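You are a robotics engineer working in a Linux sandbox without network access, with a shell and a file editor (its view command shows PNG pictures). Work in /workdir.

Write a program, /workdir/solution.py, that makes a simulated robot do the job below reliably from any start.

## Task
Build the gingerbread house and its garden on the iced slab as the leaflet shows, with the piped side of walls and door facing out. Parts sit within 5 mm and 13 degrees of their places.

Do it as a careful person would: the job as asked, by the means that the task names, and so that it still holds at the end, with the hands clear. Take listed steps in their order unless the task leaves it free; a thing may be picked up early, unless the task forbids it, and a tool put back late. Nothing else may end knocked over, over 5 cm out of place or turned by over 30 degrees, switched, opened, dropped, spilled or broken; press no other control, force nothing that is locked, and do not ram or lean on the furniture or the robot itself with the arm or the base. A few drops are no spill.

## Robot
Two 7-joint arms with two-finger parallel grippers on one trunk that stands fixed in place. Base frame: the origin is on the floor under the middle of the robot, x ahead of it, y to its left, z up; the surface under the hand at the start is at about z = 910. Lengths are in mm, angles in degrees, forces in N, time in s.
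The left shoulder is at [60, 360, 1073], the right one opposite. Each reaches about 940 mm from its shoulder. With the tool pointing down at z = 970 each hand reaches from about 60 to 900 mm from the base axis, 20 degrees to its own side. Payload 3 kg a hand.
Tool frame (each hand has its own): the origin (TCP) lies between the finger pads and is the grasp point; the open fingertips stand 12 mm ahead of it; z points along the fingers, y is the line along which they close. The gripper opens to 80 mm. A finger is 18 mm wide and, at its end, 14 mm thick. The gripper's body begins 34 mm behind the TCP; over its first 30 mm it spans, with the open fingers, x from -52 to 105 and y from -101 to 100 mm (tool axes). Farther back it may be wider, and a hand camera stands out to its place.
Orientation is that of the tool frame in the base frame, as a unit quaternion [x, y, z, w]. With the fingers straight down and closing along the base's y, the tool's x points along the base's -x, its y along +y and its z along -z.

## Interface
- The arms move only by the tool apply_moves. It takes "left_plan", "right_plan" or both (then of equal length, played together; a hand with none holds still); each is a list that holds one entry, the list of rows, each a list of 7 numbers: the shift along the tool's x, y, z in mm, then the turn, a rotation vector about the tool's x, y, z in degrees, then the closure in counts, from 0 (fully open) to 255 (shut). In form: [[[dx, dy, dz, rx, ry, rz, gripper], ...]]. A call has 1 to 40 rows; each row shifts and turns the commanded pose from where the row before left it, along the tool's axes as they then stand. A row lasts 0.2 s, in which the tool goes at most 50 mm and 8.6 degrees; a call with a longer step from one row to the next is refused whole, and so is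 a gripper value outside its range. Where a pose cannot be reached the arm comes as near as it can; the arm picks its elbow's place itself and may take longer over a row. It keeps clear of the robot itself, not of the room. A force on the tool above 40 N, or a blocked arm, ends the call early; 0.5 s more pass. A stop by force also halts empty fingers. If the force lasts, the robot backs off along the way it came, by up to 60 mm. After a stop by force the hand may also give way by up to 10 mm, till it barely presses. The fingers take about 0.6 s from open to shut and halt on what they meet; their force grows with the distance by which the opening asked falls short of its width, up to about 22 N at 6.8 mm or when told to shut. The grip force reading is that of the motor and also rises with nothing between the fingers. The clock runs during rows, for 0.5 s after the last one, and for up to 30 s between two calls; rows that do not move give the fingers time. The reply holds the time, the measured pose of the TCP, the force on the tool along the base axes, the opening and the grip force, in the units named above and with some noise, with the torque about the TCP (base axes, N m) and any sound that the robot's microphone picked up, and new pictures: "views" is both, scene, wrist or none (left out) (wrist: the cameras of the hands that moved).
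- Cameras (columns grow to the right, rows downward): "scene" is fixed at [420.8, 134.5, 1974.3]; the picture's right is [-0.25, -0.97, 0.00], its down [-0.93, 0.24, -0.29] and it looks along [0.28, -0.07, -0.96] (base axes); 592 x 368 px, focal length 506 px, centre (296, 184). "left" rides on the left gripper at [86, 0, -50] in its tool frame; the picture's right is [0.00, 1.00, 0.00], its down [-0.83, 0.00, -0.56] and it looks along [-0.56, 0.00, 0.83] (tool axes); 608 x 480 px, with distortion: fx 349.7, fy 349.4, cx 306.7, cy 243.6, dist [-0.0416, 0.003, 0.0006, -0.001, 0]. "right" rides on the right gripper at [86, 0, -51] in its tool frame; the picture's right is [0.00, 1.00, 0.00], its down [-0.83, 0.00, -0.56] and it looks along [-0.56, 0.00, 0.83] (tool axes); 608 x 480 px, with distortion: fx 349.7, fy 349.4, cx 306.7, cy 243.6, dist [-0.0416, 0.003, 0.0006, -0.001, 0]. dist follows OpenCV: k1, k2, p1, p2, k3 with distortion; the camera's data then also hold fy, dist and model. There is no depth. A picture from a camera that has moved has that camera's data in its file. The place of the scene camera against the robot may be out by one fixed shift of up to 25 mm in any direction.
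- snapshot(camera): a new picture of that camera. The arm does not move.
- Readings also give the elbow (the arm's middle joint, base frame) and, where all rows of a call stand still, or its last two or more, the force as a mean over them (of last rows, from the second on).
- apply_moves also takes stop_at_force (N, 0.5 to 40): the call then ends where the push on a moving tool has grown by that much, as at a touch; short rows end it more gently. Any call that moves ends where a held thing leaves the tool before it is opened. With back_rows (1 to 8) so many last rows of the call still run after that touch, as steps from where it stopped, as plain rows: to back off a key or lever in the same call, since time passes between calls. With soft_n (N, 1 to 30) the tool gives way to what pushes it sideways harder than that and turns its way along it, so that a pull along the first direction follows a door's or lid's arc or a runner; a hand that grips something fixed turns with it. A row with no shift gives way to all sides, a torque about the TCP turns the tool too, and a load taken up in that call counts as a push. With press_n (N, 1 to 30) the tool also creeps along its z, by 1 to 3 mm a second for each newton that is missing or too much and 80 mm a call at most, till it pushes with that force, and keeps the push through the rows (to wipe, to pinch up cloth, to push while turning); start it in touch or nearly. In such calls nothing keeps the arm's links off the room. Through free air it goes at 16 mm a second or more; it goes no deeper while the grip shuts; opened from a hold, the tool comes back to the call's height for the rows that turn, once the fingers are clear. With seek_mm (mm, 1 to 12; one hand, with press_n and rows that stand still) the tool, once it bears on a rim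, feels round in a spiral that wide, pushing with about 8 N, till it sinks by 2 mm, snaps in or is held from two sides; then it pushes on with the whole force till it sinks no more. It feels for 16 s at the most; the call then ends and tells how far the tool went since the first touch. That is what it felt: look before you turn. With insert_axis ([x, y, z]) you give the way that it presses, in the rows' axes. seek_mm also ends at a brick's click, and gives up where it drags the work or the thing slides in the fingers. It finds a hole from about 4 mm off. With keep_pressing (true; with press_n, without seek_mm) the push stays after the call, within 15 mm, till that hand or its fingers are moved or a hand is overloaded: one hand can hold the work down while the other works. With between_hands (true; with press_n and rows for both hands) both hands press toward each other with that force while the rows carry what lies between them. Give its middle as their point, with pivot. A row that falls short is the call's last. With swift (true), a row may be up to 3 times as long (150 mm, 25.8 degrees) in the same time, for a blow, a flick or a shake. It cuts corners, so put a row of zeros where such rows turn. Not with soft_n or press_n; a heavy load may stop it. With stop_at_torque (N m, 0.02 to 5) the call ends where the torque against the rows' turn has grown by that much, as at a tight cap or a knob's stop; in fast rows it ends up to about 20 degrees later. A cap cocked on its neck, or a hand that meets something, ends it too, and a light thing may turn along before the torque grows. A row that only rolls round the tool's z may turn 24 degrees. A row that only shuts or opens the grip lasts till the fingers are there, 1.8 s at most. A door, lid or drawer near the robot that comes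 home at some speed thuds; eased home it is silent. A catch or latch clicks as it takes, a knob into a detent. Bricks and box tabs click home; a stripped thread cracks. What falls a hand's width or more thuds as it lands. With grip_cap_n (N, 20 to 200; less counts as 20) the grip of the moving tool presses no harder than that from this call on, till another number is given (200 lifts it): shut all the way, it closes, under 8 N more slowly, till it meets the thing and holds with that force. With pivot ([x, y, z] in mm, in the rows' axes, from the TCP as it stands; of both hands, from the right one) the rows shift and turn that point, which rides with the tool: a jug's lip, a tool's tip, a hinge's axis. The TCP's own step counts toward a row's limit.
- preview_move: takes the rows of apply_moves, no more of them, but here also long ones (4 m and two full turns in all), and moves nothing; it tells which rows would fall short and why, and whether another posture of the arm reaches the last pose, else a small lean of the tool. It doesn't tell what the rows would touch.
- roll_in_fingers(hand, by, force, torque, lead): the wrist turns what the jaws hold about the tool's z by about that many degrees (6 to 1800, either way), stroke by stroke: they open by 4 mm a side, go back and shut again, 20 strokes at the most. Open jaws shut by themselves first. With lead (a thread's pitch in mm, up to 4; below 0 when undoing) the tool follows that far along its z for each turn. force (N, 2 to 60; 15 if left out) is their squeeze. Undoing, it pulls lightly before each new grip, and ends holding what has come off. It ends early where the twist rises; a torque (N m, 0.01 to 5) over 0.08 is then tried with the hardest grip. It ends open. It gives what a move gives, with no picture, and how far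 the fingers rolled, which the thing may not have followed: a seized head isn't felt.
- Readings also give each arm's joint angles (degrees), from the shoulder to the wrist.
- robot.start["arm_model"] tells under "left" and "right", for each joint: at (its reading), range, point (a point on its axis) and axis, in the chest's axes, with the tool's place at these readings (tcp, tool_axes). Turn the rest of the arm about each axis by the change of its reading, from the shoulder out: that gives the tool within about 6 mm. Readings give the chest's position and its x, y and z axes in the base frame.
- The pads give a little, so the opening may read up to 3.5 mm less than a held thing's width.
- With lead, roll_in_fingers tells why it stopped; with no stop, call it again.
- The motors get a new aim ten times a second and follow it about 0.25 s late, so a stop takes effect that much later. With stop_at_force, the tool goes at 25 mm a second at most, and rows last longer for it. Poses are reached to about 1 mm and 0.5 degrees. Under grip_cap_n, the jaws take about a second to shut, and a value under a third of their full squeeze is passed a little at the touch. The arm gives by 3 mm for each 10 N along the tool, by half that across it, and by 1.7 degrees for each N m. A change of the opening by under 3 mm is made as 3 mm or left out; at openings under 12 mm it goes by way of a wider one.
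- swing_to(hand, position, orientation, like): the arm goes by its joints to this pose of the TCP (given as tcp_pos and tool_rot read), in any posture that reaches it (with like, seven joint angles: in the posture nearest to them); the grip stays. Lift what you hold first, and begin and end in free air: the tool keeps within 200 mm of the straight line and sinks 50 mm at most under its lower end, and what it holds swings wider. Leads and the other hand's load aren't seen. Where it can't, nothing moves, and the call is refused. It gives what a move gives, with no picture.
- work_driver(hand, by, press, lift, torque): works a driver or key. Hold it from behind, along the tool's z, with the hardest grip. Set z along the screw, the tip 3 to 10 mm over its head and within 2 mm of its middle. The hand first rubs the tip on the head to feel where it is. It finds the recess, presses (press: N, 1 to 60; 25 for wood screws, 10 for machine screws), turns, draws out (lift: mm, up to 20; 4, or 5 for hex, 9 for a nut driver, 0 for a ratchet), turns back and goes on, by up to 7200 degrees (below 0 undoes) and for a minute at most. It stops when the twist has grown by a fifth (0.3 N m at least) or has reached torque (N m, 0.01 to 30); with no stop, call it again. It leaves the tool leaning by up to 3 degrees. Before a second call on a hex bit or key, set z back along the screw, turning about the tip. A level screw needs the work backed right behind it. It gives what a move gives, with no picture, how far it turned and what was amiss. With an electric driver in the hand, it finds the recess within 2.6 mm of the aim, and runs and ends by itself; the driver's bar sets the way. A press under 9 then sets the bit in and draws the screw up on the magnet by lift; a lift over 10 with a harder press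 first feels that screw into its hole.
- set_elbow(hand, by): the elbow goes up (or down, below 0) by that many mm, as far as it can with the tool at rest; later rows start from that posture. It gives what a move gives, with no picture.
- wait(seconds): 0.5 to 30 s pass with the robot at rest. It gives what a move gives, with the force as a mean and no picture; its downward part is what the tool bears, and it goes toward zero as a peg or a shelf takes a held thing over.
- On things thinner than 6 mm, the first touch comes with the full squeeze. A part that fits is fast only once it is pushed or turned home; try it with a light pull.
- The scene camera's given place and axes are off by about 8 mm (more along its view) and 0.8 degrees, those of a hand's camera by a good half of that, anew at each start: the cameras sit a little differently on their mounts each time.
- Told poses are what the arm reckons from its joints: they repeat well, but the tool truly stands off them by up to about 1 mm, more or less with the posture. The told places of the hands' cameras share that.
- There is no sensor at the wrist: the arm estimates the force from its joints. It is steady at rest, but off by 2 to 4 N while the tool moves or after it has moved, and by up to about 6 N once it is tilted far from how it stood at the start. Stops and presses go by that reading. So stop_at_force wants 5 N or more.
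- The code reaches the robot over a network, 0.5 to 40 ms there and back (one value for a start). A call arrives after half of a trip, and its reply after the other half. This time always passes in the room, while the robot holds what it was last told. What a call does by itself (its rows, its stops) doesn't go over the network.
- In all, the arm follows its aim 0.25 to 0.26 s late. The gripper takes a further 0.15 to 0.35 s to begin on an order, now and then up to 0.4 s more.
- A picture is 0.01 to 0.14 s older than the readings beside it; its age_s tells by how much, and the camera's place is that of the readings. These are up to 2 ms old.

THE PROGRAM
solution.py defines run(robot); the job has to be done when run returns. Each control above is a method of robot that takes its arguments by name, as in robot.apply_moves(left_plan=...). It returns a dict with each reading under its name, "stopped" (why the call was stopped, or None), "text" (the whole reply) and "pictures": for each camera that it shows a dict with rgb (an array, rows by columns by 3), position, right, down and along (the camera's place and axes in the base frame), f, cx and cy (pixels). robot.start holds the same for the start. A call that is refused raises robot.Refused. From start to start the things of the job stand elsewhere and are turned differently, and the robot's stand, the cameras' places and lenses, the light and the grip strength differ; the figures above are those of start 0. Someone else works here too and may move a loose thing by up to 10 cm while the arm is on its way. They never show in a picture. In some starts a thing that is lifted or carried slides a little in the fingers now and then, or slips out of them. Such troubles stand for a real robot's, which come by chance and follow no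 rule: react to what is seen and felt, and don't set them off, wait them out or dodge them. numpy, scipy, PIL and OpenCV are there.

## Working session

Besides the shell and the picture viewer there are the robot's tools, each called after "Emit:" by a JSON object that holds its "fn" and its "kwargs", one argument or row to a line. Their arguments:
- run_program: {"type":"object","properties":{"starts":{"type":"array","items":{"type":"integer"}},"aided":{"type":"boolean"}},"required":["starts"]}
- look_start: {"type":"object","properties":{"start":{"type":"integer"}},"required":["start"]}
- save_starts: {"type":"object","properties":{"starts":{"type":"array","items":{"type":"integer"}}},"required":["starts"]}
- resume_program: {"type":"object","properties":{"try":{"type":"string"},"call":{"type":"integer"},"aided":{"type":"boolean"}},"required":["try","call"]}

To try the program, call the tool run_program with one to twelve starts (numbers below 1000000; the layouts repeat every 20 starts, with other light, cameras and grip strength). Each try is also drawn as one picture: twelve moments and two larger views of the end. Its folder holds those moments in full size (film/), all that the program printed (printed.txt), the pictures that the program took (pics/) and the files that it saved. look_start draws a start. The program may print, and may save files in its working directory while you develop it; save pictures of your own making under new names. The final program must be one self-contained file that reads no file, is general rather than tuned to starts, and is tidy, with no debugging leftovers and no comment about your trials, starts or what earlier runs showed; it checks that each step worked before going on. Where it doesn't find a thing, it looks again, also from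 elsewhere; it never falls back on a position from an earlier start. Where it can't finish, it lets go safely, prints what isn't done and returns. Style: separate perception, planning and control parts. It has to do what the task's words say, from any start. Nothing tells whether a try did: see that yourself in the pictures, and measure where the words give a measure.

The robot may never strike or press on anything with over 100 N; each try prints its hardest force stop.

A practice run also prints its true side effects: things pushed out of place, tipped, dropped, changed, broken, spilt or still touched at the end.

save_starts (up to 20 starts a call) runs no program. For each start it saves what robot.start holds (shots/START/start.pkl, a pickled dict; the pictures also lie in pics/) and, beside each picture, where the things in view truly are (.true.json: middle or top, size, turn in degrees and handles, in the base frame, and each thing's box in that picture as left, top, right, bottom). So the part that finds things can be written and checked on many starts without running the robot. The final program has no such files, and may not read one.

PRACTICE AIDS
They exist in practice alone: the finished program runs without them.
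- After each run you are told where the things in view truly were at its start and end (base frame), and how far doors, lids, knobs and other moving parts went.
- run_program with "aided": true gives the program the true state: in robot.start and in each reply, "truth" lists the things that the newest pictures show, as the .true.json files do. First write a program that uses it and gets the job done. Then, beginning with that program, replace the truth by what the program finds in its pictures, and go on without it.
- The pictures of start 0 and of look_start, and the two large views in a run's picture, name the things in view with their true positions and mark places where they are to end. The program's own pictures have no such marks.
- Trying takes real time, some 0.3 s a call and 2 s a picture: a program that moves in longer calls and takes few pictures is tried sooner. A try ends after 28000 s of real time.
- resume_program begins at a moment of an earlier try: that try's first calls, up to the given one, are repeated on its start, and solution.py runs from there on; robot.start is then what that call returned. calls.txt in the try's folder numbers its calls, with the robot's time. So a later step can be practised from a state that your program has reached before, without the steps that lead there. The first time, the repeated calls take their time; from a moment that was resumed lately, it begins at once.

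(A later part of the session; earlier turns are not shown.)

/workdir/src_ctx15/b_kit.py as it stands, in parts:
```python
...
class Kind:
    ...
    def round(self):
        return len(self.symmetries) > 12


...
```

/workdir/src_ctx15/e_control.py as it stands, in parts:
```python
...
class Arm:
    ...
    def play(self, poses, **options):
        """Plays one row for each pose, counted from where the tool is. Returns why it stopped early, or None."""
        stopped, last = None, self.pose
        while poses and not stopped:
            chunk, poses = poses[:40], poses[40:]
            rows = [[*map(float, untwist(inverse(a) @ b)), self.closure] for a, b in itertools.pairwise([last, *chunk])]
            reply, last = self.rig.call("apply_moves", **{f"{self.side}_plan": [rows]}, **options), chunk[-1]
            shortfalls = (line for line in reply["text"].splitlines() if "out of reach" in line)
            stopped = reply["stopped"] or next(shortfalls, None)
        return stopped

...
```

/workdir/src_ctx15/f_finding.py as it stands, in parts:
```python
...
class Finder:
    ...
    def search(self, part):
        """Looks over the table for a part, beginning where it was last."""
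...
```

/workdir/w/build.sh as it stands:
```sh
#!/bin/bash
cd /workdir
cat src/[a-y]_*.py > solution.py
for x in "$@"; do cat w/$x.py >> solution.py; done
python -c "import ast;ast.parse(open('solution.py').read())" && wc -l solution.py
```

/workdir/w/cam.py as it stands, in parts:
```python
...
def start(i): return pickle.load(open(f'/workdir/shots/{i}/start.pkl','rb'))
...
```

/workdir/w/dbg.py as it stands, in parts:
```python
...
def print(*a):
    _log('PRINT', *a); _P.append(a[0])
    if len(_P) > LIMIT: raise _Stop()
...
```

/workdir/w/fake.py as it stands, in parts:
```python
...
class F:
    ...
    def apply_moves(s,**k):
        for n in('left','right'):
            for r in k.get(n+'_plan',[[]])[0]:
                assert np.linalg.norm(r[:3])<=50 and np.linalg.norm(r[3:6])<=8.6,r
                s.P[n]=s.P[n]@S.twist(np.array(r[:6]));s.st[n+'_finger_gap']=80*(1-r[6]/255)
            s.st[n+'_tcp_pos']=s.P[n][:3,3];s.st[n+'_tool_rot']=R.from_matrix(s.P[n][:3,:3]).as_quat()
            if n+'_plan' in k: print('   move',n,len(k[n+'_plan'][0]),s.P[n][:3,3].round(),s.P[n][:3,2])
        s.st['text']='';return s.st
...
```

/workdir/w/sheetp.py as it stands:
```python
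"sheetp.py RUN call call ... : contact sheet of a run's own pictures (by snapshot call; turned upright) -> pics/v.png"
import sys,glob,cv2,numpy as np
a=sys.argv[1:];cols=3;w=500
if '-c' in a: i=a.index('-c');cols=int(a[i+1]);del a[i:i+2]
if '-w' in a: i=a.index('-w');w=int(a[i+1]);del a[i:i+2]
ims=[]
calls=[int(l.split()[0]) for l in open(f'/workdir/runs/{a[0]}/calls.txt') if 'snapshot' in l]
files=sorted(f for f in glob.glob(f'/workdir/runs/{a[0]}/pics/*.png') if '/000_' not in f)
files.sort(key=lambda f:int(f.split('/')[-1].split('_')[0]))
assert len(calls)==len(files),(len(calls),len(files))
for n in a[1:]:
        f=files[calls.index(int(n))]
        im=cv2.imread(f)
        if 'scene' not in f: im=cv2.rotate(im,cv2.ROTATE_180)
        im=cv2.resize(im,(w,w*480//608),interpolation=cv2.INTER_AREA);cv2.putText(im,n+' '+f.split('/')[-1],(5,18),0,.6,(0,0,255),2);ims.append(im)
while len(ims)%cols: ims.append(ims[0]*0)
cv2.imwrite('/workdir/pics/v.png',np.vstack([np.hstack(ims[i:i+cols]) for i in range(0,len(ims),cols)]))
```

```bash
cd /workdir && python3 w/sheetp.py 039_start209 286 290 295 308 310 314 && sed -n 293,350p runs/039_start209/calls.txt | tr '\n' ';' | sed 's/apply_moves/m/g'
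```

```text
293 549.3 s m;294 555.1 s m;295 555.1 s snapshot;296 556.1 s m;297 557.6 s m;298 559.7 s m;299 561.2 s m;300 562.0 s m;301 562.7 s m;302 563.4 s m;303 564.5 s m;304 565.2 s m;305 566.3 s m;306 568.5 s m;307 572.0 s m;308 572.0 s snapshot;309 575.7 s m;310 575.7 s snapshot;311 578.5 s m;312 580.9 s swing_to;313 584.6 s m;314 584.6 s snapshot;315 593.9 s m;316 597.7 s m;317 597.7 s snapshot;318 600.8 s m;319 600.8 s snapshot;320 603.9 s m;321 603.9 s snapshot;322 608.6 s m;323 613.4 s m;324 613.4 s snapshot;325 615.6 s m;326 618.4 s swing_to;327 622.0 s m;328 622.0 s snapshot;329 625.5 s m;330 625.5 s snapshot;331 633.0 s m;332 633.1 s snapshot;333 637.2 s m;334 637.2 s snapshot;335 640.3 s m;336 640.3 s snapshot;337 661.8 s m;338 661.8 s snapshot;339 666.0 s m;340 666.7 s m;341 668.4 s m;342 670.7 s m;343 672.6 s m;344 673.4 s m;345 675.3 s m;346 678.0 s m;347 679.5 s m;348 679.5 s snapshot;349 682.3 s m;350 682.3 s snapshot;
```

View /workdir/pics/v.png

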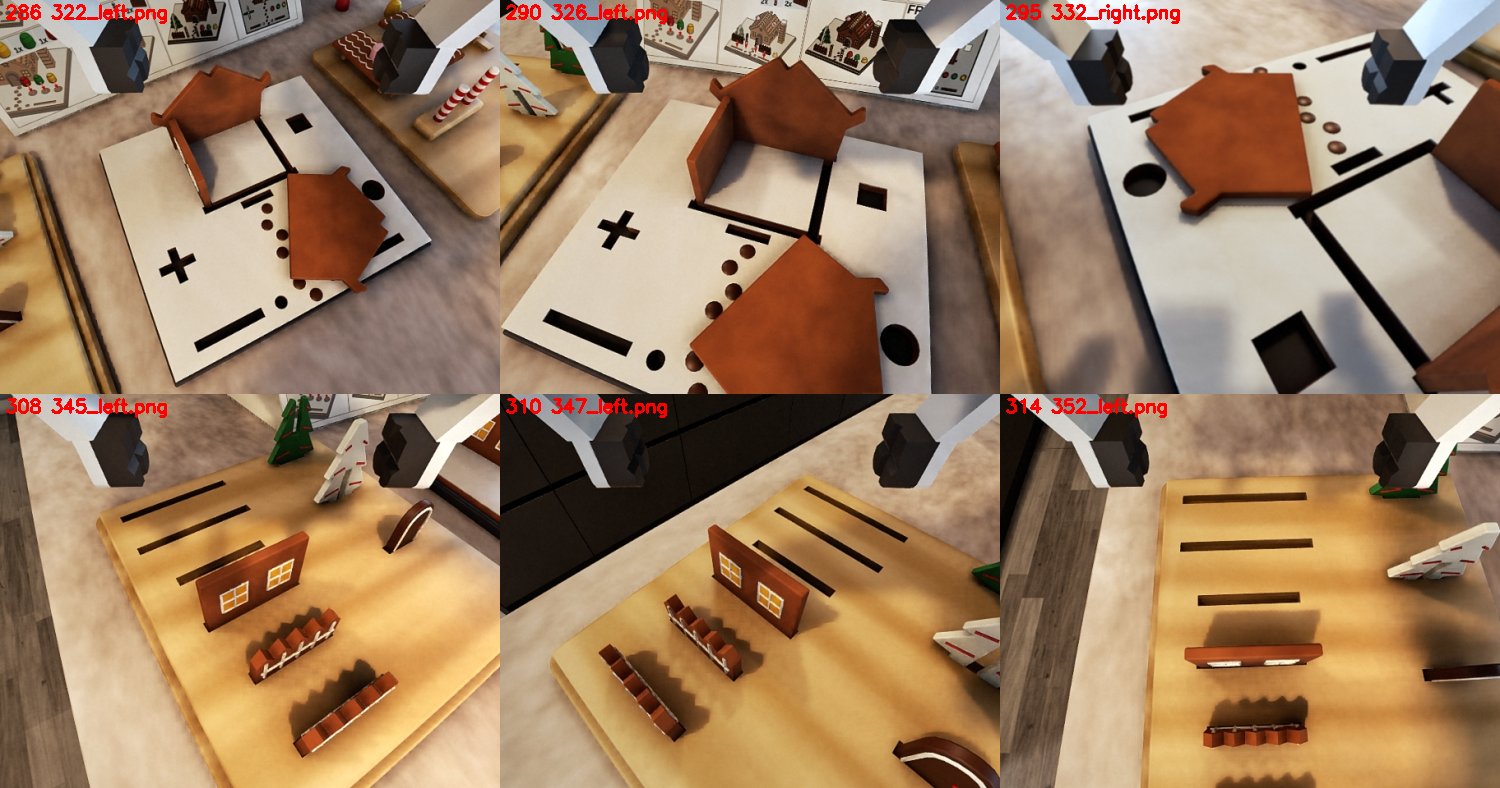

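```bash
cd /workdir && sed -n 40,135p runs/039_start201/calls.txt | tr '\n' ';' | sed 's/apply_moves/m/g; s/snapshot/S/g; s/ s / /g'; ls runs/039_start201
```

```text
40 117.9 m;41 118.0 S;42 120.7 m;43 120.7 S;44 125.7 m;45 125.7 S;46 129.8 m;47 129.8 S;48 133.2 m;49 133.2 S;50 137.6 m;51 137.7 S;52 141.4 m;53 141.4 S;54 144.7 m;55 144.7 S;56 153.1 m;57 153.1 S;58 154.4 m;59 155.1 m;60 156.6 m;61 158.9 m;62 164.5 m;63 165.2 m;64 165.9 m;65 166.7 m;66 167.4 m;67 168.1 m;68 169.2 m;69 169.9 m;70 170.9 m;71 171.6 m;72 172.3 m;73 173.0 m;74 173.8 m;75 174.5 m;76 175.4 m;77 176.1 m;78 177.2 m;79 177.9 m;80 178.7 m;81 179.4 m;82 180.1 m;83 180.8 m;84 181.8 m;85 182.5 m;86 183.6 m;87 184.3 m;88 185.0 m;89 185.8 m;90 186.5 m;91 187.2 m;92 188.1 m;93 188.8 m;94 189.9 m;95 190.7 m;96 192.8 m;97 194.7 m;98 196.2 m;99 196.2 S;100 199.9 m;101 200.0 S;102 203.2 m;103 203.3 S;104 215.8 m;105 215.8 S;106 218.9 m;107 218.9 S;108 222.0 m;109 222.1 S;110 226.9 m;111 226.9 S;112 230.6 m;113 230.6 S;114 233.9 m;115 234.0 S;116 246.7 m;117 246.7 S;118 250.4 m;119 250.4 S;120 253.7 m;121 253.7 S;122 268.9 m;123 269.0 S;124 270.7 m;125 271.4 m;126 273.0 m;127 275.1 m;128 276.2 m;129 276.9 m;130 277.6 m;131 278.4 m;132 279.1 m;133 279.8 m;134 280.9 m;135 281.6 m;calls.txt
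film
film.png
pics
printed.txt
solution.py
```

```bash
cd /workdir && python3 w/sheetp.py 039_start201 51 53 55 57 99 101 103 105 107 117 119 123 -c 4 -w 400
```

```text
(no output)
```

View /workdir/pics/v.png

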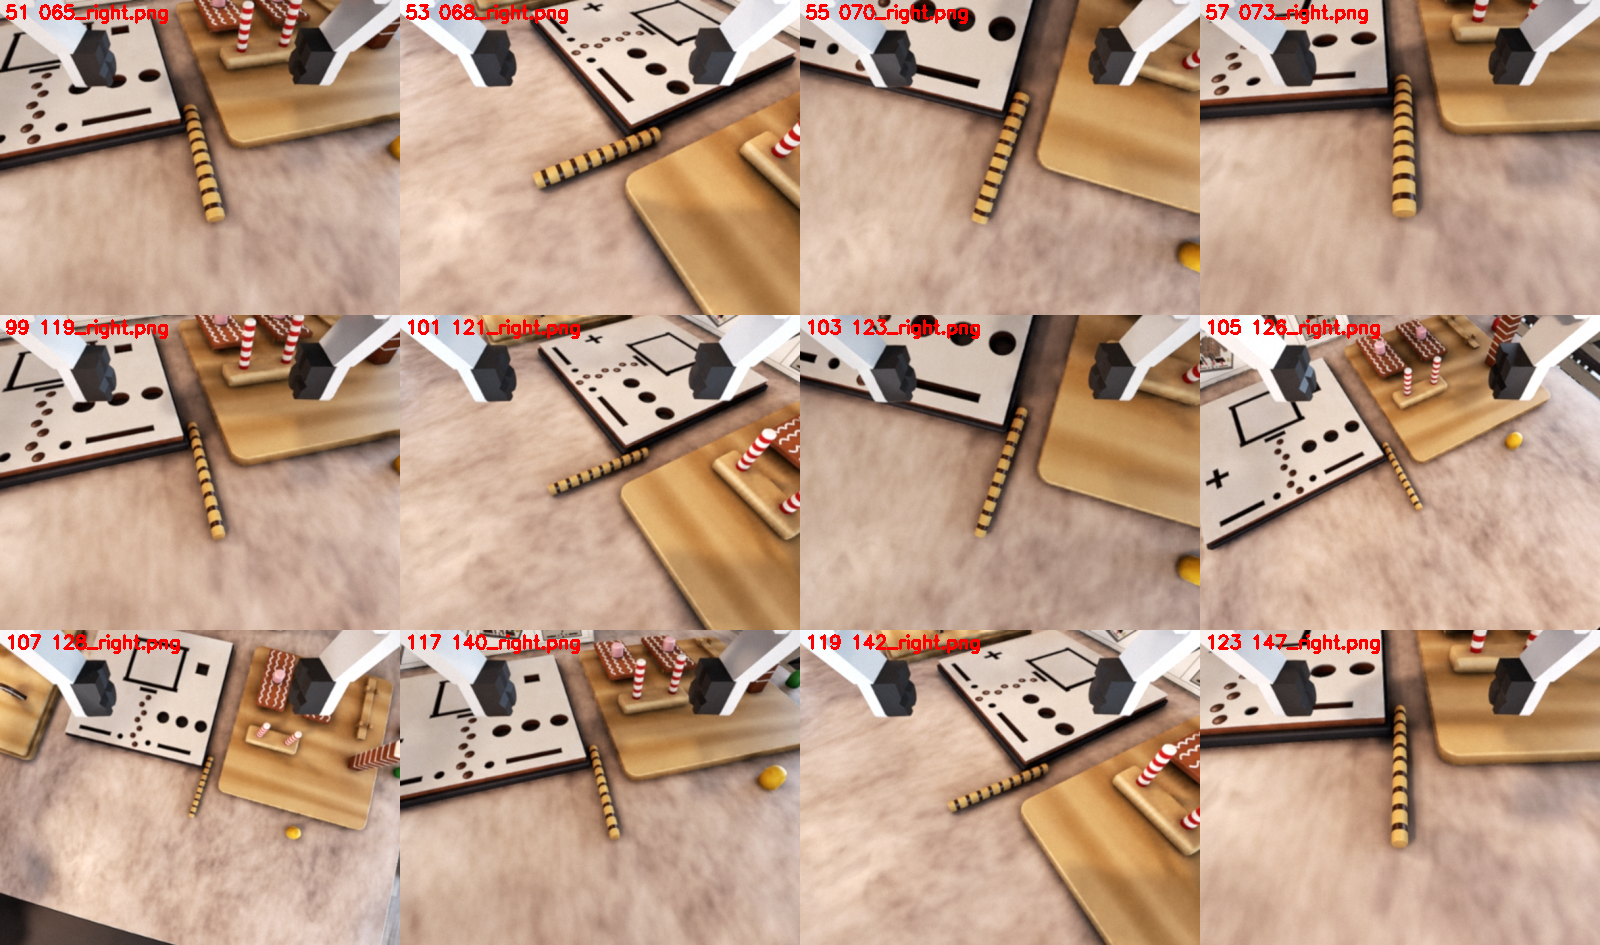

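```bash
cd /workdir && grep -h -E "opening (left|right) (12\.3|11\.|10\.[0-9]+ )" runs/03[5-8]*/log.txt | awk '{print $4,$5,$6,$7}' | sort | uniq -c | sort -k3 | head -70; cat > w/x.py <<'E'
LIMIT,TRIES=4,6
UNTIL='ready the red'
E
w/build.sh dbg x
```

```text
      1 right 11.1 11.5 1.3
      1 left 11.2 11.6 1.0
      1 left 11.6 11.8 0.8
      1 right 11.799999999999999 12.1 0.9
      1 right 11.9 12.1 1.3
      1 right 12.3 10.8 5.0
      1 left 12.3 11.1 3.2
      1 right 12.3 11.1 4.4
      1 right 12.3 11.2 4.4
      1 right 12.3 11.2 4.6
      1 right 12.3 11.6 3.1
      1 right 12.3 12.0 0.3
      1 left 12.3 12.1 0.5
      1 left 12.3 12.1 1.0
      1 right 12.3 12.1 1.1
      1 right 12.3 12.2 0.4
      1 right 12.3 12.2 0.5
      1 right 12.3 12.2 0.9
      1 right 12.3 12.2 1.4
      1 right 12.3 12.3 1.0
      1 left 12.3 12.4 0.1
      1 right 12.3 12.4 0.6
      1 right 12.3 12.4 0.7
      1 right 12.3 12.5 0.4
      1 right 12.3 12.5 0.5
      1 right 12.3 12.5 0.7
      1 right 12.3 12.5 1.2
      1 right 12.3 12.5 1.5
      1 right 12.3 12.6 0.2
      1 right 12.3 12.6 0.6
      1 right 12.3 12.6 1.0
      1 right 12.3 12.7 0.9
      1 right 12.3 12.8 0.4
2642 solution.py
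```

Emit:
{"fn": "run_program", "kwargs": {
  "starts": [201],
  "aided": true
}}

```text
start 201: the program ran to its end; ended at 189 s after 81 calls; force stops 0; side effects: none; picture: runs/041_start201/film.png
truly, at the start (base frame, mm): iced cake slab middle [700.0, -65.0, 919.0], turned -90.0 degrees; plain gable wall middle [784.0, 295.0, 968.0], turned -94.0 degrees; star gable wall middle [739.0, 298.0, 968.0], turned -94.0 degrees; gingerbread side wall middle [694.0, 301.0, 950.0], turned -94.0 degrees; gingerbread roof panel middle [763.0, -286.0, 944.0], turned -92.0 degrees; gingerbread fence middle [604.0, 308.0, 941.0], turned -94.0 degrees; peppermint stick middle [655.0, -278.0, 953.0], turned -92.0 degrees; gingerbread side wall middle [649.0, 305.0, 950.0], turned -94.0 degrees; gingerbread roof panel middle [760.0, -371.0, 944.0], turned -92.0 degrees; gingerbread fence middle [560.0, 311.0, 941.0], turned -94.0 degrees; peppermint stick middle [654.0, -328.0, 953.0], turned -92.0 degrees; wafer roll middle [544.0, -202.0, 917.0], turned -94.0 degrees; chocolate door middle [625.0, 171.0, 947.0], turned -94.0 degrees; gingerbread chimney middle [650.0, -458.0, 977.0], turned -92.0 degrees; green tree biscuit middle [775.0, 161.0, 956.0], turned -94.0 degrees; white tree biscuit middle [700.0, 166.0, 961.0], turned -94.0 degrees
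truly, at the end (base frame, mm): iced cake slab middle [700.0, -65.0, 919.0], turned -90.0 degrees; plain gable wall middle [784.0, 295.0, 968.0], turned -94.0 degrees; star gable wall middle [739.0, 298.0, 968.0], turned -94.0 degrees; gingerbread side wall middle [694.0, 301.0, 950.0], turned -94.0 degrees; gingerbread roof panel middle [763.0, -286.0, 944.0], turned -92.0 degrees; gingerbread fence middle [604.0, 308.0, 941.0], turned -94.0 degrees; peppermint stick middle [655.0, -278.0, 953.0], turned -92.0 degrees; gingerbread side wall middle [649.0, 305.0, 950.0], turned -94.0 degrees; gingerbread roof panel middle [760.0, -371.0, 944.0], turned -92.0 degrees; gingerbread fence middle [560.0, 311.0, 941.0], turned -94.0 degrees; peppermint stick middle [654.0, -328.0, 953.0], turned -92.0 degrees; wafer roll middle [568.0, -300.0, 928.0], turned -90.0 degrees; chocolate door middle [625.0, 171.0, 947.0], turned -94.0 degrees; gingerbread chimney middle [650.0, -458.0, 977.0], turned -92.0 degrees; green tree biscuit middle [775.0, 161.0, 956.0], turned -94.0 degrees; white tree biscuit middle [700.0, 166.0, 961.0], turned -94.0 degrees
0 prints; []
```

```bash
cd /workdir && grep -A30 "===== ready the wafer" runs/041_start201/log.txt | cut -c1-260; tail -24 runs/041_start201/moves.txt | cut -c1-160; sed -n 56,82p runs/041_start201/calls.txt | tr '\n' ';' | sed 's/apply_moves/m/g; s/snapshot/S/g; s/ s / /g'
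```

```text
[49 65s] ===== ready the wafer roll
[55 69s]   recognise [27, 28, 29] wafer roll 0.90 437/487 441/489 189/495 120/501 435/486 132/425 368/521 412/529 439/487 374/502 350/523 435/485 353/467 372/501 [ 544.41 -201.48  916.64] x [-0.01 -0.14 -0.99] z [-1.    0.07 -0.  ] belief-truth [ 0.41  0.52 -0
[55 72s]   plan wafer roll | right g1.8 c0.4 gap31 at[-7.5  0.  44. ] z[ 0. -0. -1.] | right g1.8 c0.0 gap31 at[-7.5  0.  44. ] z[ 0.  0. -1.]
[57 72s]   fit [27, 28, 29, 30] wafer roll 103/126+160/174+174/187+103/116 d[-0.02  0.02  0.19 -0.21  0.08 -0.01]
[59 73s]   opening right 31 31.5 0.0
[61 73s]   feel right short 1.1 [-1.  -0.1  0.9]
[63 73s]   opening right 12.3 11.0 4.0
[64 73s]   holds right True (13, 0.5) 11.0 4.2
[67 73s]   holds right True (13,) 11.0 3.8
[69 73s]   feel right short 0.5 [-1.6  0.   0.1]
[71 73s]   opening right 18 17.9 0.1
[73 73s]   opening right 31 31.2 0.0
[81 77s]   recognise [31, 32, 33] wafer roll 0.88 328/372 328/372 327/373 329/372 164/387 323/371 117/391 178/383 328/371 327/371 327/371 328/372 283/394 265/357 [ 568.06 -299.45  928.67] x [ 0.   -0.02 -1.  ] z [1. 0. 0.] belief-truth [0.06 0.55 0.67] size [1
[81 77s] END 189.2
52 right 15 [ 0.11 -0.11  0.29 -0.02 -0.34 -0.1 ] [ 533.5 -220.6 1022.7] [-0.9 -1.1  1.8] 80.2 0.0 [ 26  -6  -9 134   0  52 -44] 
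54 right 13 [ 0.28 -0.32 -0.31  0.08 -0.25  0.43] [ 577.3 -192.9 1020.2] [-2.5 -2.9 -1.9] 80.2 0.1 [ 28  20 -13  96   4  92   0] 
56 right 10 [ 0.06  0.51  0.14 -0.1   0.48 -0.12] [ 532.4 -200.1  984. ] [ 0.8 -0.8 -0.3] 80.2 0.1 [ 32  -2 -13 134   0  48  23] 
58 right 1 [0.01 0.1  0.1  0.   0.11 0.  ] [ 532.4 -200.   983.9] [ 0.7 -0.7 -0.2] 31.5 0.0 [ 32  -2 -13 134   0  48  23] 
59 right 1 [-0.  0.  0.  0. -0.  0.] [ 532.4 -200.   983.9] [ 0.8 -0.8 -0.3] 31.5 0.0 [ 32  -2 -13 134   0  48  23] 
60 right 4 [-0.44 -0.13 -0.56  0.01 -0.06 -0.14] [ 532.9 -200.6  959.9] [ 0.3 -0.8  1.1] 31.5 0.0 [ 31   1 -13 136   0  44  23] 
61 right 9 [ 0.26 -0.95  0.54  0.01 -0.06 -0.14] [ 532.1 -201.5  923.8] [-1.  -0.1  0.9] 31.5 0.0 [ 31   5 -12 137   1  38  22] 
62 right 1 [ 0.33  0.48 -0.2   0.22 -0.24  0.12] [ 531.8 -201.   924. ] [-0.3 -0.8  1.1] 11.0 3.8 [ 31   5 -12 137   1  38  22] 
63 right 1 [ 0.   0.   0.1 -0.  -0.  -0. ] [ 531.8 -201.   923.9] [-0.2 -0.8  1.2] 11.0 4.0 [ 31   5 -12 137   1  38  22] 
64 right 1 [-0.  -0.  -0.1 -0.  -0.  -0. ] [ 531.8 -201.   924. ] [-0.3 -0.8  1.2] 11.0 4.2 [ 31   5 -12 137   1  38  22] 
65 right 6 [-0.18 -0.22  0.24 -0.1   0.06 -0.02] [ 532.6 -200.8  944.1] [-1.7 -0.9  0.9] 11.0 4.2 [ 31   2 -12 136   1  42  22] 
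66 right 1 [-0.    0.    0.1   0.   -0.   -0.11] [ 532.6 -200.8  944. ] [-1.8 -0.9  0.8] 11.0 3.9 [ 31   2 -12 136   1  42  22] 
67 right 1 [ 0.    0.    0.   -0.    0.    0.11] [ 532.6 -200.8  944. ] [-1.8 -0.8  0.9] 11.0 3.8 [ 31   2 -12 136   1  42  22] 
68 right 11 [-0.17 -0.21 -0.3  -0.11  0.11 -0.11] [ 555.3 -299.8  957.4] [-0.5 -0.9  0.5] 11.0 4.4 [ 24   1 -18 136   1  43   6] 
69 right 7 [-0.27 -0.21  0.3  -0.11  0.11 -0.11] [ 555.4 -299.8  936.8] [-1.6  0.   0.1] 11.0 4.0 [ 24   3 -17 136   2  40   6] 
70 right 1 [ 0.    0.   -0.2   0.23 -0.34  0.11] [ 555.4 -299.8  937. ] [-1.3 -1.4 -0.1] 17.9 0.0 [ 24   3 -17 137   1  40   6] 
71 right 1 [ 0.  0.  0.  0.  0. -0.] [ 555.4 -299.8  937. ] [-1.3 -1.3 -0.2] 17.9 0.1 [ 24   3 -17 137   1  40   6] 
72 right 1 [ 0.  0.  0.  0.  0. -0.] [ 555.4 -299.8  937. ] [-1.3 -1.3 -0.2] 31.2 0.1 [ 24   3 -17 137   1  40   6] 
73 right 1 [ 0.  0.  0.  0.  0. -0.] [ 555.4 -299.8  937. ] [-1.3 -1.3 -0.1] 31.2 0.0 [ 24   3 -17 137   1  40   6] 
74 right 8 [ 0.16  0.68 -0.4   0.    0.   -0.  ] [ 555.  -299.   997.4] [-1.  -1.7 -1.1] 31.2 0.0 [ 24  -3 -17 134  -1  49   8] 
75 right 10 [-0.12 -0.08  0.31  0.09  0.03 -0.09] [ 524.8 -275.3 1074.3] [ 0.3 -3.6 -0.3] 31.2 0.0 [ 26 -14 -14 133  -5  60  44] 
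76 right 1 [-0.09  0.05  0.   -0.    0.    0.  ] [ 524.9 -275.3 1074.3] [ 0.3 -3.6 -0.4] 80.2 0.1 [ 26 -14 -14 133  -5  60  44] 
78 right 15 [ 0.37 -0.18 -0.41 -0.28 -0.11  0.34] [ 551.7 -315.8 1036.1] [-1.2  0.   1.3] 80.2 0.1 [ 29  -8 -24 133  -3  54 -37] 
80 right 13 [-0.4   0.11  0.12  0.19 -0.04  0.17] [ 601.7 -299.7 1032.2] [-1.7 -2.8 -1.1] 80.2 0.1 [ 28  22 -27  95  10  95  -1] 
56 155.5 m;57 155.5 S;58 157.1 m;59 157.8 m;60 159.1 m;61 161.4 m;62 162.8 m;63 163.5 m;64 164.2 m;65 165.9 m;66 166.6 m;67 167.4 m;68 170.2 m;69 172.2 m;70 173.3 m;71 174.0 m;72 175.1 m;73 175.8 m;74 178.0 m;75 180.7 m;76 182.2 m;77 182.2 S;78 185.9 m;79 185.9 S;80 189.2 m;81 189.3 S;
```

```bash
cd /workdir && python3 - <<'E'
import re,glob,numpy as np,collections
for f in sorted(glob.glob('runs/0[2-4]*/log.txt')):
    out=[];last={'left':80,'right':80};step=''
    for l in open(f):
        if '=====' in l: step=l.split('=====')[1].strip()
        m=re.search(r'opening (\w+) ([\d.]+) ([\d.]+) ([\d.]+)',l)
        if m:
            s=m[1];a,g,F=map(float,m.groups()[1:])
            if a and a<13 and a!=12 and ('wafer' in step ): out.append(f'{s[0]}{last[s]:.0f}>{a:.1f}:{g}/{F}')
            last[s]=g
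    if out: print(f.split('/')[1],*out)
E
```

```text
023_start122 r31>12.3:12.5/1.0 r31>12.3:12.2/1.1
023_start131 r31>12.3:12.2/1.2 l31>12.3:12.1/1.1
023_start139 r32>12.3:12.2/0.8
024_start121 r30>12.3:13.8/0.2 r17>12.3:12.3/1.2 r31>12.3:12.3/1.3
024_start126 r32>12.3:11.2/4.0 r32>12.3:12.4/1.1
024_start128 r31>12.3:12.6/0.8 l30>12.3:14.0/0.2 l17>12.3:12.2/1.1
027_start123 r20>12.3:12.3/0.9
027_start134 r31>12.3:11.1/4.4
027_start135 r31>12.3:12.5/0.4 r31>12.3:12.4/0.7
027_start136 r31>12.3:11.0/3.7
028_start140 r31>12.3:12.2/1.7
028_start143 r31>12.3:12.6/1.2
028_start144 r31>12.3:10.9/3.6
028_start149 r31>12.3:12.1/0.6
028_start155 r31>12.3:12.6/0.6 r31>12.3:12.4/1.1
035_start130 r31>12.3:12.2/0.4
035_start132 r31>12.3:12.5/0.4
035_start137 r31>12.3:12.2/0.9
035_start145 r32>12.3:10.8/5.0
036_start150 r32>12.3:12.8/0.4 r17>11.9:12.1/1.3 r31>12.3:12.1/1.1
036_start151 r31>12.3:12.4/0.7 l25>12.3:12.4/0.1 l17>11.6:11.8/0.8 r31>12.3:12.0/0.3 r17>11.1:11.5/1.3 l31>12.3:12.1/0.5 l16>11.2:11.6/1.0
036_start152 r31>12.3:11.1/4.4 r25>12.3:11.6/3.1 r20>12.3:12.4/0.6
036_start153 r31>12.3:12.5/1.2 r31>12.3:12.5/1.5
037_start154 r31>12.3:12.5/0.7 r31>12.3:12.5/0.5
037_start156 r31>12.3:12.6/1.0
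037_start162 r31>12.3:11.2/4.4 r31>12.3:11.2/4.6
037_start171 r32>12.3:12.7/0.9 l31>12.3:12.1/1.0
038_start159 r31>12.3:12.2/1.4
038_start160 r31>12.3:12.2/0.5
038_start165 r32>12.3:12.6/0.2
038_start168 r32>12.3:12.6/0.6 r17>11.8:12.1/0.9 l31>12.3:11.1/3.2
041_start201 r32>12.3:11.0/4.0
```

```bash
cd /workdir && python3 - <<'E'
import re,glob,numpy as np,collections
D=collections.defaultdict(list)
for f in sorted(glob.glob('runs/03[0-9]*/log.txt')):
    out=[];last={'left':80,'right':80};step=''
    for l in open(f):
        if '=====' in l: step=l.split('=====')[1].strip()
        m=re.search(r'opening (\w+) ([\d.]+) ([\d.]+) ([\d.]+)',l)
        if m:
            s=m[1];a,g,F=map(float,m.groups()[1:])
            if a and F<.3 and a>13.5: D['open' if 0<a-last[s]<30 and last[s]<a and out else 'close',round(a/10)*10].append(g-a)
            if a and a<9 and 'stick' in step: D['stick',0].append(g-a);D['stickF',0].append(F)
            out.append(1);last[s]=g
for k,v in sorted(D.items()): print(k,len(v),np.percentile(v,[0,2,10,50,90,98,100]).round(2))
E
grep -il "broke" runs/*/log.txt runs/*/printed.txt | head; grep -h -i "sound\|crack\|crunch" runs/*/log.txt | sed 's/.*TEXT//' | sort | uniq -c | sort -rn | head -20 | cut -c1-220
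```

```text
('close', 10) 1 [0.4 0.4 0.4 0.4 0.4 0.4 0.4]
('close', 20) 93 [-0.4  -0.4  -0.38  0.    0.5   0.7   0.7 ]
('close', 30) 38 [-0.6  -0.53 -0.33 -0.05  0.5   0.55  0.7 ]
('close', 40) 79 [-0.6 -0.6 -0.4  0.   0.4  0.5  0.7]
('close', 50) 24 [-0.7  -0.56 -0.4   0.    0.37  0.4   0.4 ]
('close', 60) 10 [-0.6  -0.49 -0.06  0.05  0.1   0.1   0.1 ]
('close', 70) 2 [-0.3  -0.29 -0.27 -0.15 -0.03 -0.01  0.  ]
('close', 80) 14 [0.   0.36 1.43 1.9  2.   2.07 2.1 ]
('open', 20) 245 [-0.8  -0.6  -0.46 -0.1   0.5   0.6   0.7 ]
('open', 30) 156 [-0.6 -0.5 -0.5  0.1  0.4  0.5  0.7]
('open', 40) 204 [-0.8  -0.6  -0.4   0.1   0.47  0.6   0.7 ]
('open', 50) 43 [-0.5  -0.5  -0.48  0.    0.1   0.4   0.4 ]
('open', 60) 45 [-0.4 -0.4 -0.3 -0.1  0.4  0.5  0.5]
('open', 70) 6 [-0.3  -0.29 -0.25 -0.15  0.2   0.44  0.5 ]
('open', 80) 19 [-0.5  -0.43 -0.3   0.    0.68  1.78  2.  ]
('stick', 0) 30 [0.4  0.46 0.98 1.25 1.5  1.64 1.7 ]
('stickF', 0) 30 [ 3.3   3.36  3.78  6.55 15.46 19.63 21.2 ]
```

```bash
cd /workdir && cat > solution.py <<'E'
import numpy as np
def run(robot):
    T=[robot.start['t']]
    def go(gap,dz=0,**k):
        r=robot.apply_moves(right_plan=[[[0,0,dz,0,0,0,round(255*(1-gap/80))]]],**k)
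        dt=r['t']-T[0];T[0]=r['t']
        extra=[l for l in r['text'].split('\n') if l and not l.startswith(('left_','right_','chest','t:','left j','right j','stops so'))]
        if extra: print('TEXT',extra)
        return f"{r['right_finger_gap']}/{r['right_finger_force']}/{dt:.1f}"
    def trial(a,b,n,**k):
        out=[]
        for _ in range(n):
            go(a,**k);out.append(go(b,**k))
        print(a,b,k,*out)
    go(31,-40);trial(31,12.3,25,grip_cap_n=200);go(31);go(31,20);go(31,20)
    trial(16.5,12.3,30,grip_cap_n=200)
    trial(20,12.3,20,grip_cap_n=200)
    trial(31,12.3,30,grip_cap_n=200)
E
```

```text
(no output)
```

Emit:
{"fn": "resume_program", "kwargs": {
  "try": "041_start201",
  "call": 61
}}

```text
start 201: the program ran to its end; ended at 401 s after 214 calls; force stops 0; side effects: ginger ridge is still touched; picture: runs/042_start201/film.png
truly, at the start (base frame, mm): iced cake slab middle [700.0, -65.0, 919.0], turned -90.0 degrees; plain gable wall middle [784.0, 295.0, 968.0], turned -94.0 degrees; star gable wall middle [739.0, 298.0, 968.0], turned -94.0 degrees; gingerbread side wall middle [694.0, 301.0, 950.0], turned -94.0 degrees; gingerbread roof panel middle [763.0, -286.0, 944.0], turned -92.0 degrees; gingerbread fence middle [604.0, 308.0, 941.0], turned -94.0 degrees; peppermint stick middle [655.0, -278.0, 953.0], turned -92.0 degrees; gingerbread side wall middle [649.0, 305.0, 950.0], turned -94.0 degrees; gingerbread roof panel middle [760.0, -371.0, 944.0], turned -92.0 degrees; gingerbread fence middle [560.0, 311.0, 941.0], turned -94.0 degrees; peppermint stick middle [654.0, -328.0, 953.0], turned -92.0 degrees; wafer roll middle [544.0, -202.0, 917.0], turned -94.0 degrees; chocolate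 door middle [625.0, 171.0, 947.0], turned -94.0 degrees; gingerbread chimney middle [650.0, -458.0, 977.0], turned -92.0 degrees; green tree biscuit middle [775.0, 161.0, 956.0], turned -94.0 degrees; white tree biscuit middle [700.0, 166.0, 961.0], turned -94.0 degrees
truly, at the end (base frame, mm): iced cake slab middle [700.0, -65.0, 919.0], turned -90.0 degrees; plain gable wall middle [784.0, 295.0, 968.0], turned -94.0 degrees; star gable wall middle [739.0, 298.0, 968.0], turned -94.0 degrees; gingerbread side wall middle [694.0, 301.0, 950.0], turned -94.0 degrees; gingerbread roof panel middle [763.0, -286.0, 944.0], turned -92.0 degrees; gingerbread fence middle [604.0, 308.0, 941.0], turned -94.0 degrees; peppermint stick middle [655.0, -278.0, 953.0], turned -92.0 degrees; gingerbread side wall middle [649.0, 305.0, 950.0], turned -94.0 degrees; gingerbread roof panel middle [760.0, -371.0, 944.0], turned -92.0 degrees; gingerbread fence middle [560.0, 311.0, 941.0], turned -94.0 degrees; peppermint stick middle [654.0, -328.0, 953.0], turned -92.0 degrees; wafer roll middle [543.0, -203.0, 916.0], turned -94.0 degrees; chocolate door middle [625.0, 171.0, 947.0], turned -94.0 degrees; gingerbread chimney middle [650.0, -458.0, 977.0], turned -92.0 degrees; green tree biscuit middle [775.0, 161.0, 956.0], turned -94.0 degrees; white tree biscuit middle [700.0, 166.0, 961.0], turned -94.0 degrees
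31 12.3 {'grip_cap_n': 200} 12.5/0.1/1.1 12.5/0.1/1.1 12.5/0.1/1.1 12.5/0.0/1.1 12.5/0.0/1.2 12.5/0.0/1.1 12.5/0.0/1.1 12.5/0.1/1.1 12.5/0.1/1.1 12.5/0.0/1.2 12.5/0.0/1.1 12.5/0.1/1.1 12.5/0.1/1.1 12.5/0.1/1.1 12.5/0.1/1.2 12.5/0.1/0.9 12.5/0.1/1.1 12.5/0.1/0.9 12.5/0.1/1.1 12.5/0.0/1.2 12.5/0.0/0.9 12.5/0.2/0.9 12.5/0.1/1.1 12.5/0.1/1.1 12.5/0.1/1.2
16.5 12.3 {'grip_cap_n': 200} 11.0/4.1/1.4 12.2/0.8/1.1 12.5/1.4/0.9 11.0/3.7/0.9 12.2/0.5/0.9 12.5/0.9/1.2 11.0/4.2/0.9 12.5/1.0/1.0 11.4/5.3/0.9 12.5/0.5/1.2 11.0/3.9/1.4 12.2/1.0/1.3 12.5/1.0/0.9 11.0/3.9/1.3 12.2/1.4/1.1 12.5/1.1/1.0 11.0/4.3/0.9 12.5/1.1/1.2 12.2/1.3/2.0 12.5/0.8/1.2 11.0/4.0/1.2 12.2/1.4/0.9 12.5/1.1/0.9 11.0/3.8/1.3 12.2/1.0/0.9 12.5/1.0/1.0 11.0/4.0/1.3 12.2/0.9/1.2 12.5/1.1/0.9 11.0/3.6/1.3
20 12.3 {'grip_cap_n': 200} 12.2/1.0/0.9 12.5/0.6/1.1 11.0/4.2/1.3 12.2/0.5/1.1 12.5/1.5/1.1 11.0/4.6/0.9 12.5/1.4/1.1 12.2/1.5/2.1 12.5/0.9/1.1 11.0/4.1/1.3 12.2/0.7/1.1 12.5/1.1/1.1 11.0/3.9/1.4 12.5/1.2/1.1 12.5/0.8/5.5 11.0/3.9/1.3 12.2/1.1/1.1 12.5/0.7/1.1 11.0/3.5/1.1 12.2/0.8/1.0
31 12.3 {'grip_cap_n': 200} 12.5/1.2/0.9 11.0/3.4/1.3 12.2/0.9/1.1 12.5/1.1/1.1 11.0/3.8/1.3 12.2/1.0/1.1 12.2/1.7/1.8 12.5/0.7/1.2 11.0/4.1/1.3 12.2/0.4/1.2 12.5/1.1/1.1 11.0/3.8/1.1 12.5/0.6/1.2 12.2/1.1/2.0 12.5/0.8/1.1 11.0/5.0/0.9 12.5/0.8/1.1 11.0/4.0/1.5 12.2/1.2/1.1 12.9/1.6/1.0 12.2/1.0/1.1 12.9/1.1/1.2 12.2/1.6/0.9 12.5/0.7/1.1 11.0/4.2/1.4 12.2/0.8/1.1 12.5/0.8/1.0 11.0/3.8/1.3 12.2/1.3/1.1 12.5/1.0/1.5
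```

```bash
cd /workdir && cat > solution.py <<'E'
import numpy as np,collections
def run(robot):
    T=[robot.start['t']]
    def go(counts,dz=0,**k):
        r=robot.apply_moves(right_plan=[[[0,0,dz*(-1)**i,0,0,0,int(c)] for i,c in enumerate(counts)]],**k)
        dt=r['t']-T[0];T[0]=r['t']
        extra=[l for l in r['text'].split('\n') if l and not l.startswith(('left_','right_','chest','t:','left j','right j','stops so'))]
        if extra: print('TEXT',extra)
        return f"{r['right_finger_gap']}/{r['right_finger_force']:.0f}"+(f"/{dt:.1f}s" if dt>1.7+.2*(len(counts)-1) else '')
    def trial(a,b,n,dz=0,**k):
        out=[]
        for _ in range(n):
            go([a],**k);out.append(go(b,dz,**k))
        print(a,b,dz,k,*out)
    for c in (213,214,215,216,217): trial(190,[c],16,grip_cap_n=200)
    trial(190,[216]*4,16,0.2,grip_cap_n=200)
    trial(190,[216],16,grip_cap_n=20)
    trial(190,list(range(194,217,2)),12,grip_cap_n=200)
    for c in (218,219,220,222,224,226,228,230): trial(190,[c],5,grip_cap_n=200)
E
```

```text
(no output)
```

Emit:
{"fn": "resume_program", "kwargs": {
  "try": "041_start201",
  "call": 61
}}

```text
start 201: the program ran to its end; ended at 548 s after 328 calls; force stops 0; side effects: ginger ridge broken; ginger ridge is still touched; picture: runs/043_start201/film.png
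truly, at the start (base frame, mm): iced cake slab middle [700.0, -65.0, 919.0], turned -90.0 degrees; plain gable wall middle [784.0, 295.0, 968.0], turned -94.0 degrees; star gable wall middle [739.0, 298.0, 968.0], turned -94.0 degrees; gingerbread side wall middle [694.0, 301.0, 950.0], turned -94.0 degrees; gingerbread roof panel middle [763.0, -286.0, 944.0], turned -92.0 degrees; gingerbread fence middle [604.0, 308.0, 941.0], turned -94.0 degrees; peppermint stick middle [655.0, -278.0, 953.0], turned -92.0 degrees; gingerbread side wall middle [649.0, 305.0, 950.0], turned -94.0 degrees; gingerbread roof panel middle [760.0, -371.0, 944.0], turned -92.0 degrees; gingerbread fence middle [560.0, 311.0, 941.0], turned -94.0 degrees; peppermint stick middle [654.0, -328.0, 953.0], turned -92.0 degrees; wafer roll middle [544.0, -202.0, 917.0], turned -94.0 degrees; chocolate door middle [625.0, 171.0, 947.0], turned -94.0 degrees; gingerbread chimney middle [650.0, -458.0, 977.0], turned -92.0 degrees; green tree biscuit middle [775.0, 161.0, 956.0], turned -94.0 degrees; white tree biscuit middle [700.0, 166.0, 961.0], turned -94.0 degrees
truly, at the end (base frame, mm): iced cake slab middle [700.0, -65.0, 919.0], turned -90.0 degrees; plain gable wall middle [784.0, 295.0, 968.0], turned -94.0 degrees; star gable wall middle [739.0, 298.0, 968.0], turned -94.0 degrees; gingerbread side wall middle [694.0, 301.0, 950.0], turned -94.0 degrees; gingerbread roof panel middle [763.0, -286.0, 944.0], turned -92.0 degrees; gingerbread fence middle [604.0, 308.0, 941.0], turned -94.0 degrees; peppermint stick middle [655.0, -278.0, 953.0], turned -92.0 degrees; gingerbread side wall middle [649.0, 305.0, 950.0], turned -94.0 degrees; gingerbread roof panel middle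 [760.0, -371.0, 944.0], turned -92.0 degrees; gingerbread fence middle [560.0, 311.0, 941.0], turned -94.0 degrees; peppermint stick middle [654.0, -328.0, 953.0], turned -92.0 degrees; wafer roll middle [542.0, -202.0, 916.0], turned -94.0 degrees; chocolate door middle [625.0, 171.0, 947.0], turned -94.0 degrees; gingerbread chimney middle [650.0, -458.0, 977.0], turned -92.0 degrees; green tree biscuit middle [775.0, 161.0, 956.0], turned -94.0 degrees; white tree biscuit middle [700.0, 166.0, 961.0], turned -94.0 degrees
190 [213] 0 {'grip_cap_n': 200} 13.7/0 13.7/0 13.7/0 13.7/0 13.7/0 13.7/0 13.7/0 13.7/0 13.7/0 13.7/0 13.7/0 13.7/0 13.7/0 13.7/0 13.7/0 13.7/0
190 [214] 0 {'grip_cap_n': 200} 12.9/0 12.9/0 12.9/0 12.9/0 12.9/0 12.9/0 12.9/0 12.9/0 12.9/0 12.9/0 12.9/0 12.9/0 12.9/0 12.9/0 12.9/0 12.9/0
190 [215] 0 {'grip_cap_n': 200} 12.9/0 12.9/0 12.9/0 12.9/0 12.9/0 12.9/0 12.9/0 12.9/0 12.9/0 12.9/0 12.9/0 12.9/0 12.9/0 12.9/0 12.9/0 12.9/0
190 [216] 0 {'grip_cap_n': 200} 12.2/1 12.5/0 11.0/4 12.2/0 12.5/0 11.0/4 12.2/0 12.5/1 11.0/4 12.2/1 12.5/1 11.0/3 12.2/1 12.5/1 11.0/4 12.5/2
190 [217] 0 {'grip_cap_n': 200} 12.2/1 11.0/5 12.2/1 11.0/4 12.2/1 10.6/4 12.2/1 10.6/4 12.2/1 10.6/4 12.2/1 11.0/5 12.2/1 11.0/5 12.2/1 11.0/4
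190 [216, 216, 216, 216] 0.2 {'grip_cap_n': 200} 12.2/0 12.5/1 11.0/3 12.2/1 12.5/0 11.0/4 12.2/1 12.5/1 11.0/4 12.2/1 12.5/1 11.0/4 12.2/1 12.5/1 11.0/4 12.2/1
190 [216] 0 {'grip_cap_n': 20} 13.3/0 13.3/0 13.3/0 13.3/0 13.3/0 12.5/1 13.7/0 11.0/4 12.5/1 13.3/0 12.5/1 13.7/0 13.7/0 13.7/0 13.7/0 11.4/5
190 [194, 196, 198, 200, 202, 204, 206, 208, 210, 212, 214, 216] 0 {'grip_cap_n': 200} 11.8/2 12.2/2 11.8/2 12.2/1 11.8/1 12.5/2 12.2/1 11.8/2 12.2/2 11.8/2 12.2/1 11.8/2
190 [218] 0 {'grip_cap_n': 200} 10.6/5 11.8/0/1.8s 11.8/0 11.8/0 11.8/0
190 [219] 0 {'grip_cap_n': 200} 10.6/0 10.6/0 10.6/0 10.6/0 10.6/0
190 [220] 0 {'grip_cap_n': 200} 10.6/0 10.6/0 10.6/0 10.6/0 10.6/0
190 [222] 0 {'grip_cap_n': 200} 10.3/1 10.6/1 10.6/1 10.6/0/5.5s 10.6/0
TEXT ['stopped in row 1 (right hand): the held thing left the tool; the commanded pose is now the measured one']
190 [224] 0 {'grip_cap_n': 200} 10.3/1 8.4/9 8.4/9 9.9/2 9.9/2
190 [226] 0 {'grip_cap_n': 200} 9.9/0/2.0s 9.5/0 9.5/1 9.1/1 8.7/2
190 [228] 0 {'grip_cap_n': 200} 8.7/2 7.2/11 8.7/1 8.4/3 7.2/12
TEXT ['stopped in row 1 (right hand): the held thing left the tool; the commanded pose is now the measured one']
190 [230] 0 {'grip_cap_n': 200} 6.8/13 8.7/2 8.4/3 8.7/3/2.0s 8.7/2
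```

```bash
cd /workdir && cat > solution.py <<'E'
import numpy as np,collections
def run(robot):
    T=[robot.start['t']];rng=np.random.default_rng(1)
    def go(counts,dz=0,**k):
        r=robot.apply_moves(right_plan=[[[0,0,dz*(-1)**i,0,0,0,int(c)] for i,c in enumerate(counts)]],**k)
        dt=r['t']-T[0];T[0]=r['t']
        extra=[l for l in r['text'].split('\n') if l and not l.startswith(('left_','right_','chest','t:','left j','right j','stops so'))]
        if extra: print('TEXT',extra)
        return r['right_finger_gap'],r['right_finger_force'],dt
    def trial(b,n,dz=0,**k):
        out=[]
        for _ in range(n):
            go([rng.integers(150,186)],**k);out.append(go(b,dz,**k))
        g,f,t=np.array(out).T
        print(b,dz,' '.join(f'{v}x{c}({f[g==v].mean():.1f}N)' for v,c in sorted(collections.Counter(g).items())),'time',np.percentile(t,[0,50,90,100]).round(1))
    trial(list(range(194,217,2)),40,grip_cap_n=200)
    trial(list(range(193,216,2)),30,grip_cap_n=200)
    trial([190,190,190]+list(range(196,217,1)),25,grip_cap_n=200)
    trial(list(range(192,217,4)),30,grip_cap_n=200)
    trial(list(range(194,217,2)),30,.2,grip_cap_n=200)
    trial([215],40,grip_cap_n=200)
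    trial([216],40,grip_cap_n=200)
E
```

```text
(no output)
```

Emit:
{"fn": "resume_program", "kwargs": {
  "try": "041_start201",
  "call": 61
}}

```text
start 201: the program ran to its end; ended at 1049 s after 470 calls; force stops 0; side effects: ginger ridge is still touched; picture: runs/044_start201/film.png
truly, at the start (base frame, mm): iced cake slab middle [700.0, -65.0, 919.0], turned -90.0 degrees; plain gable wall middle [784.0, 295.0, 968.0], turned -94.0 degrees; star gable wall middle [739.0, 298.0, 968.0], turned -94.0 degrees; gingerbread side wall middle [694.0, 301.0, 950.0], turned -94.0 degrees; gingerbread roof panel middle [763.0, -286.0, 944.0], turned -92.0 degrees; gingerbread fence middle [604.0, 308.0, 941.0], turned -94.0 degrees; peppermint stick middle [655.0, -278.0, 953.0], turned -92.0 degrees; gingerbread side wall middle [649.0, 305.0, 950.0], turned -94.0 degrees; gingerbread roof panel middle [760.0, -371.0, 944.0], turned -92.0 degrees; gingerbread fence middle [560.0, 311.0, 941.0], turned -94.0 degrees; peppermint stick middle [654.0, -328.0, 953.0], turned -92.0 degrees; wafer roll middle [544.0, -202.0, 917.0], turned -94.0 degrees; chocolate door middle [625.0, 171.0, 947.0], turned -94.0 degrees; gingerbread chimney middle [650.0, -458.0, 977.0], turned -92.0 degrees; green tree biscuit middle [775.0, 161.0, 956.0], turned -94.0 degrees; white tree biscuit middle [700.0, 166.0, 961.0], turned -94.0 degrees
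truly, at the end (base frame, mm): iced cake slab middle [700.0, -65.0, 919.0], turned -90.0 degrees; plain gable wall middle [784.0, 295.0, 968.0], turned -94.0 degrees; star gable wall middle [739.0, 298.0, 968.0], turned -94.0 degrees; gingerbread side wall middle [694.0, 301.0, 950.0], turned -94.0 degrees; gingerbread roof panel middle [763.0, -286.0, 944.0], turned -92.0 degrees; gingerbread fence middle [604.0, 308.0, 941.0], turned -94.0 degrees; peppermint stick middle [655.0, -278.0, 953.0], turned -92.0 degrees; gingerbread side wall middle [649.0, 305.0, 950.0], turned -94.0 degrees; gingerbread roof panel middle [760.0, -371.0, 944.0], turned -92.0 degrees; gingerbread fence middle [560.0, 311.0, 941.0], turned -94.0 degrees; peppermint stick middle [654.0, -328.0, 953.0], turned -92.0 degrees; wafer roll middle [544.0, -202.0, 916.0], turned -94.0 degrees; chocolate door middle [625.0, 171.0, 947.0], turned -94.0 degrees; gingerbread chimney middle [650.0, -458.0, 977.0], turned -92.0 degrees; green tree biscuit middle [775.0, 161.0, 956.0], turned -94.0 degrees; white tree biscuit middle [700.0, 166.0, 961.0], turned -94.0 degrees
[194, 196, 198, 200, 202, 204, 206, 208, 210, 212, 214, 216] 0 12.2x1(1.2N) 13.3x36(0.0N) 13.7x3(0.1N) time [2.9 3.2 3.4 4.8]
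[193, 195, 197, 199, 201, 203, 205, 207, 209, 211, 213, 215] 0 13.3x30(0.1N) time [2.9 3.2 3.3 3.5]
[190, 190, 190, 196, 197, 198, 199, 200, 201, 202, 203, 204, 205, 206, 207, 208, 209, 210, 211, 212, 213, 214, 215, 216] 0 11.8x11(1.5N) 12.2x11(1.1N) 13.3x1(0.0N) 13.7x2(0.1N) time [5.3 5.8 6.2 6.3]
[192, 196, 200, 204, 208, 212, 216] 0 11.8x6(1.6N) 12.2x10(1.2N) 12.5x7(1.1N) 13.3x5(0.1N) 13.7x2(0.1N) time [2.  2.4 2.8 3.2]
[194, 196, 198, 200, 202, 204, 206, 208, 210, 212, 214, 216] 0.2 11.0x1(3.8N) 12.2x1(0.8N) 12.5x2(0.9N) 13.3x16(0.1N) 13.7x10(0.1N) time [3.1 3.2 3.3 3.4]
[215] 0 12.9x40(0.1N) time [0.9 1.1 1.2 5.5]
[216] 0 11.0x11(3.9N) 11.4x2(4.5N) 12.2x11(0.9N) 12.5x16(1.0N) time [0.9 1.1 1.5 1.7]
```

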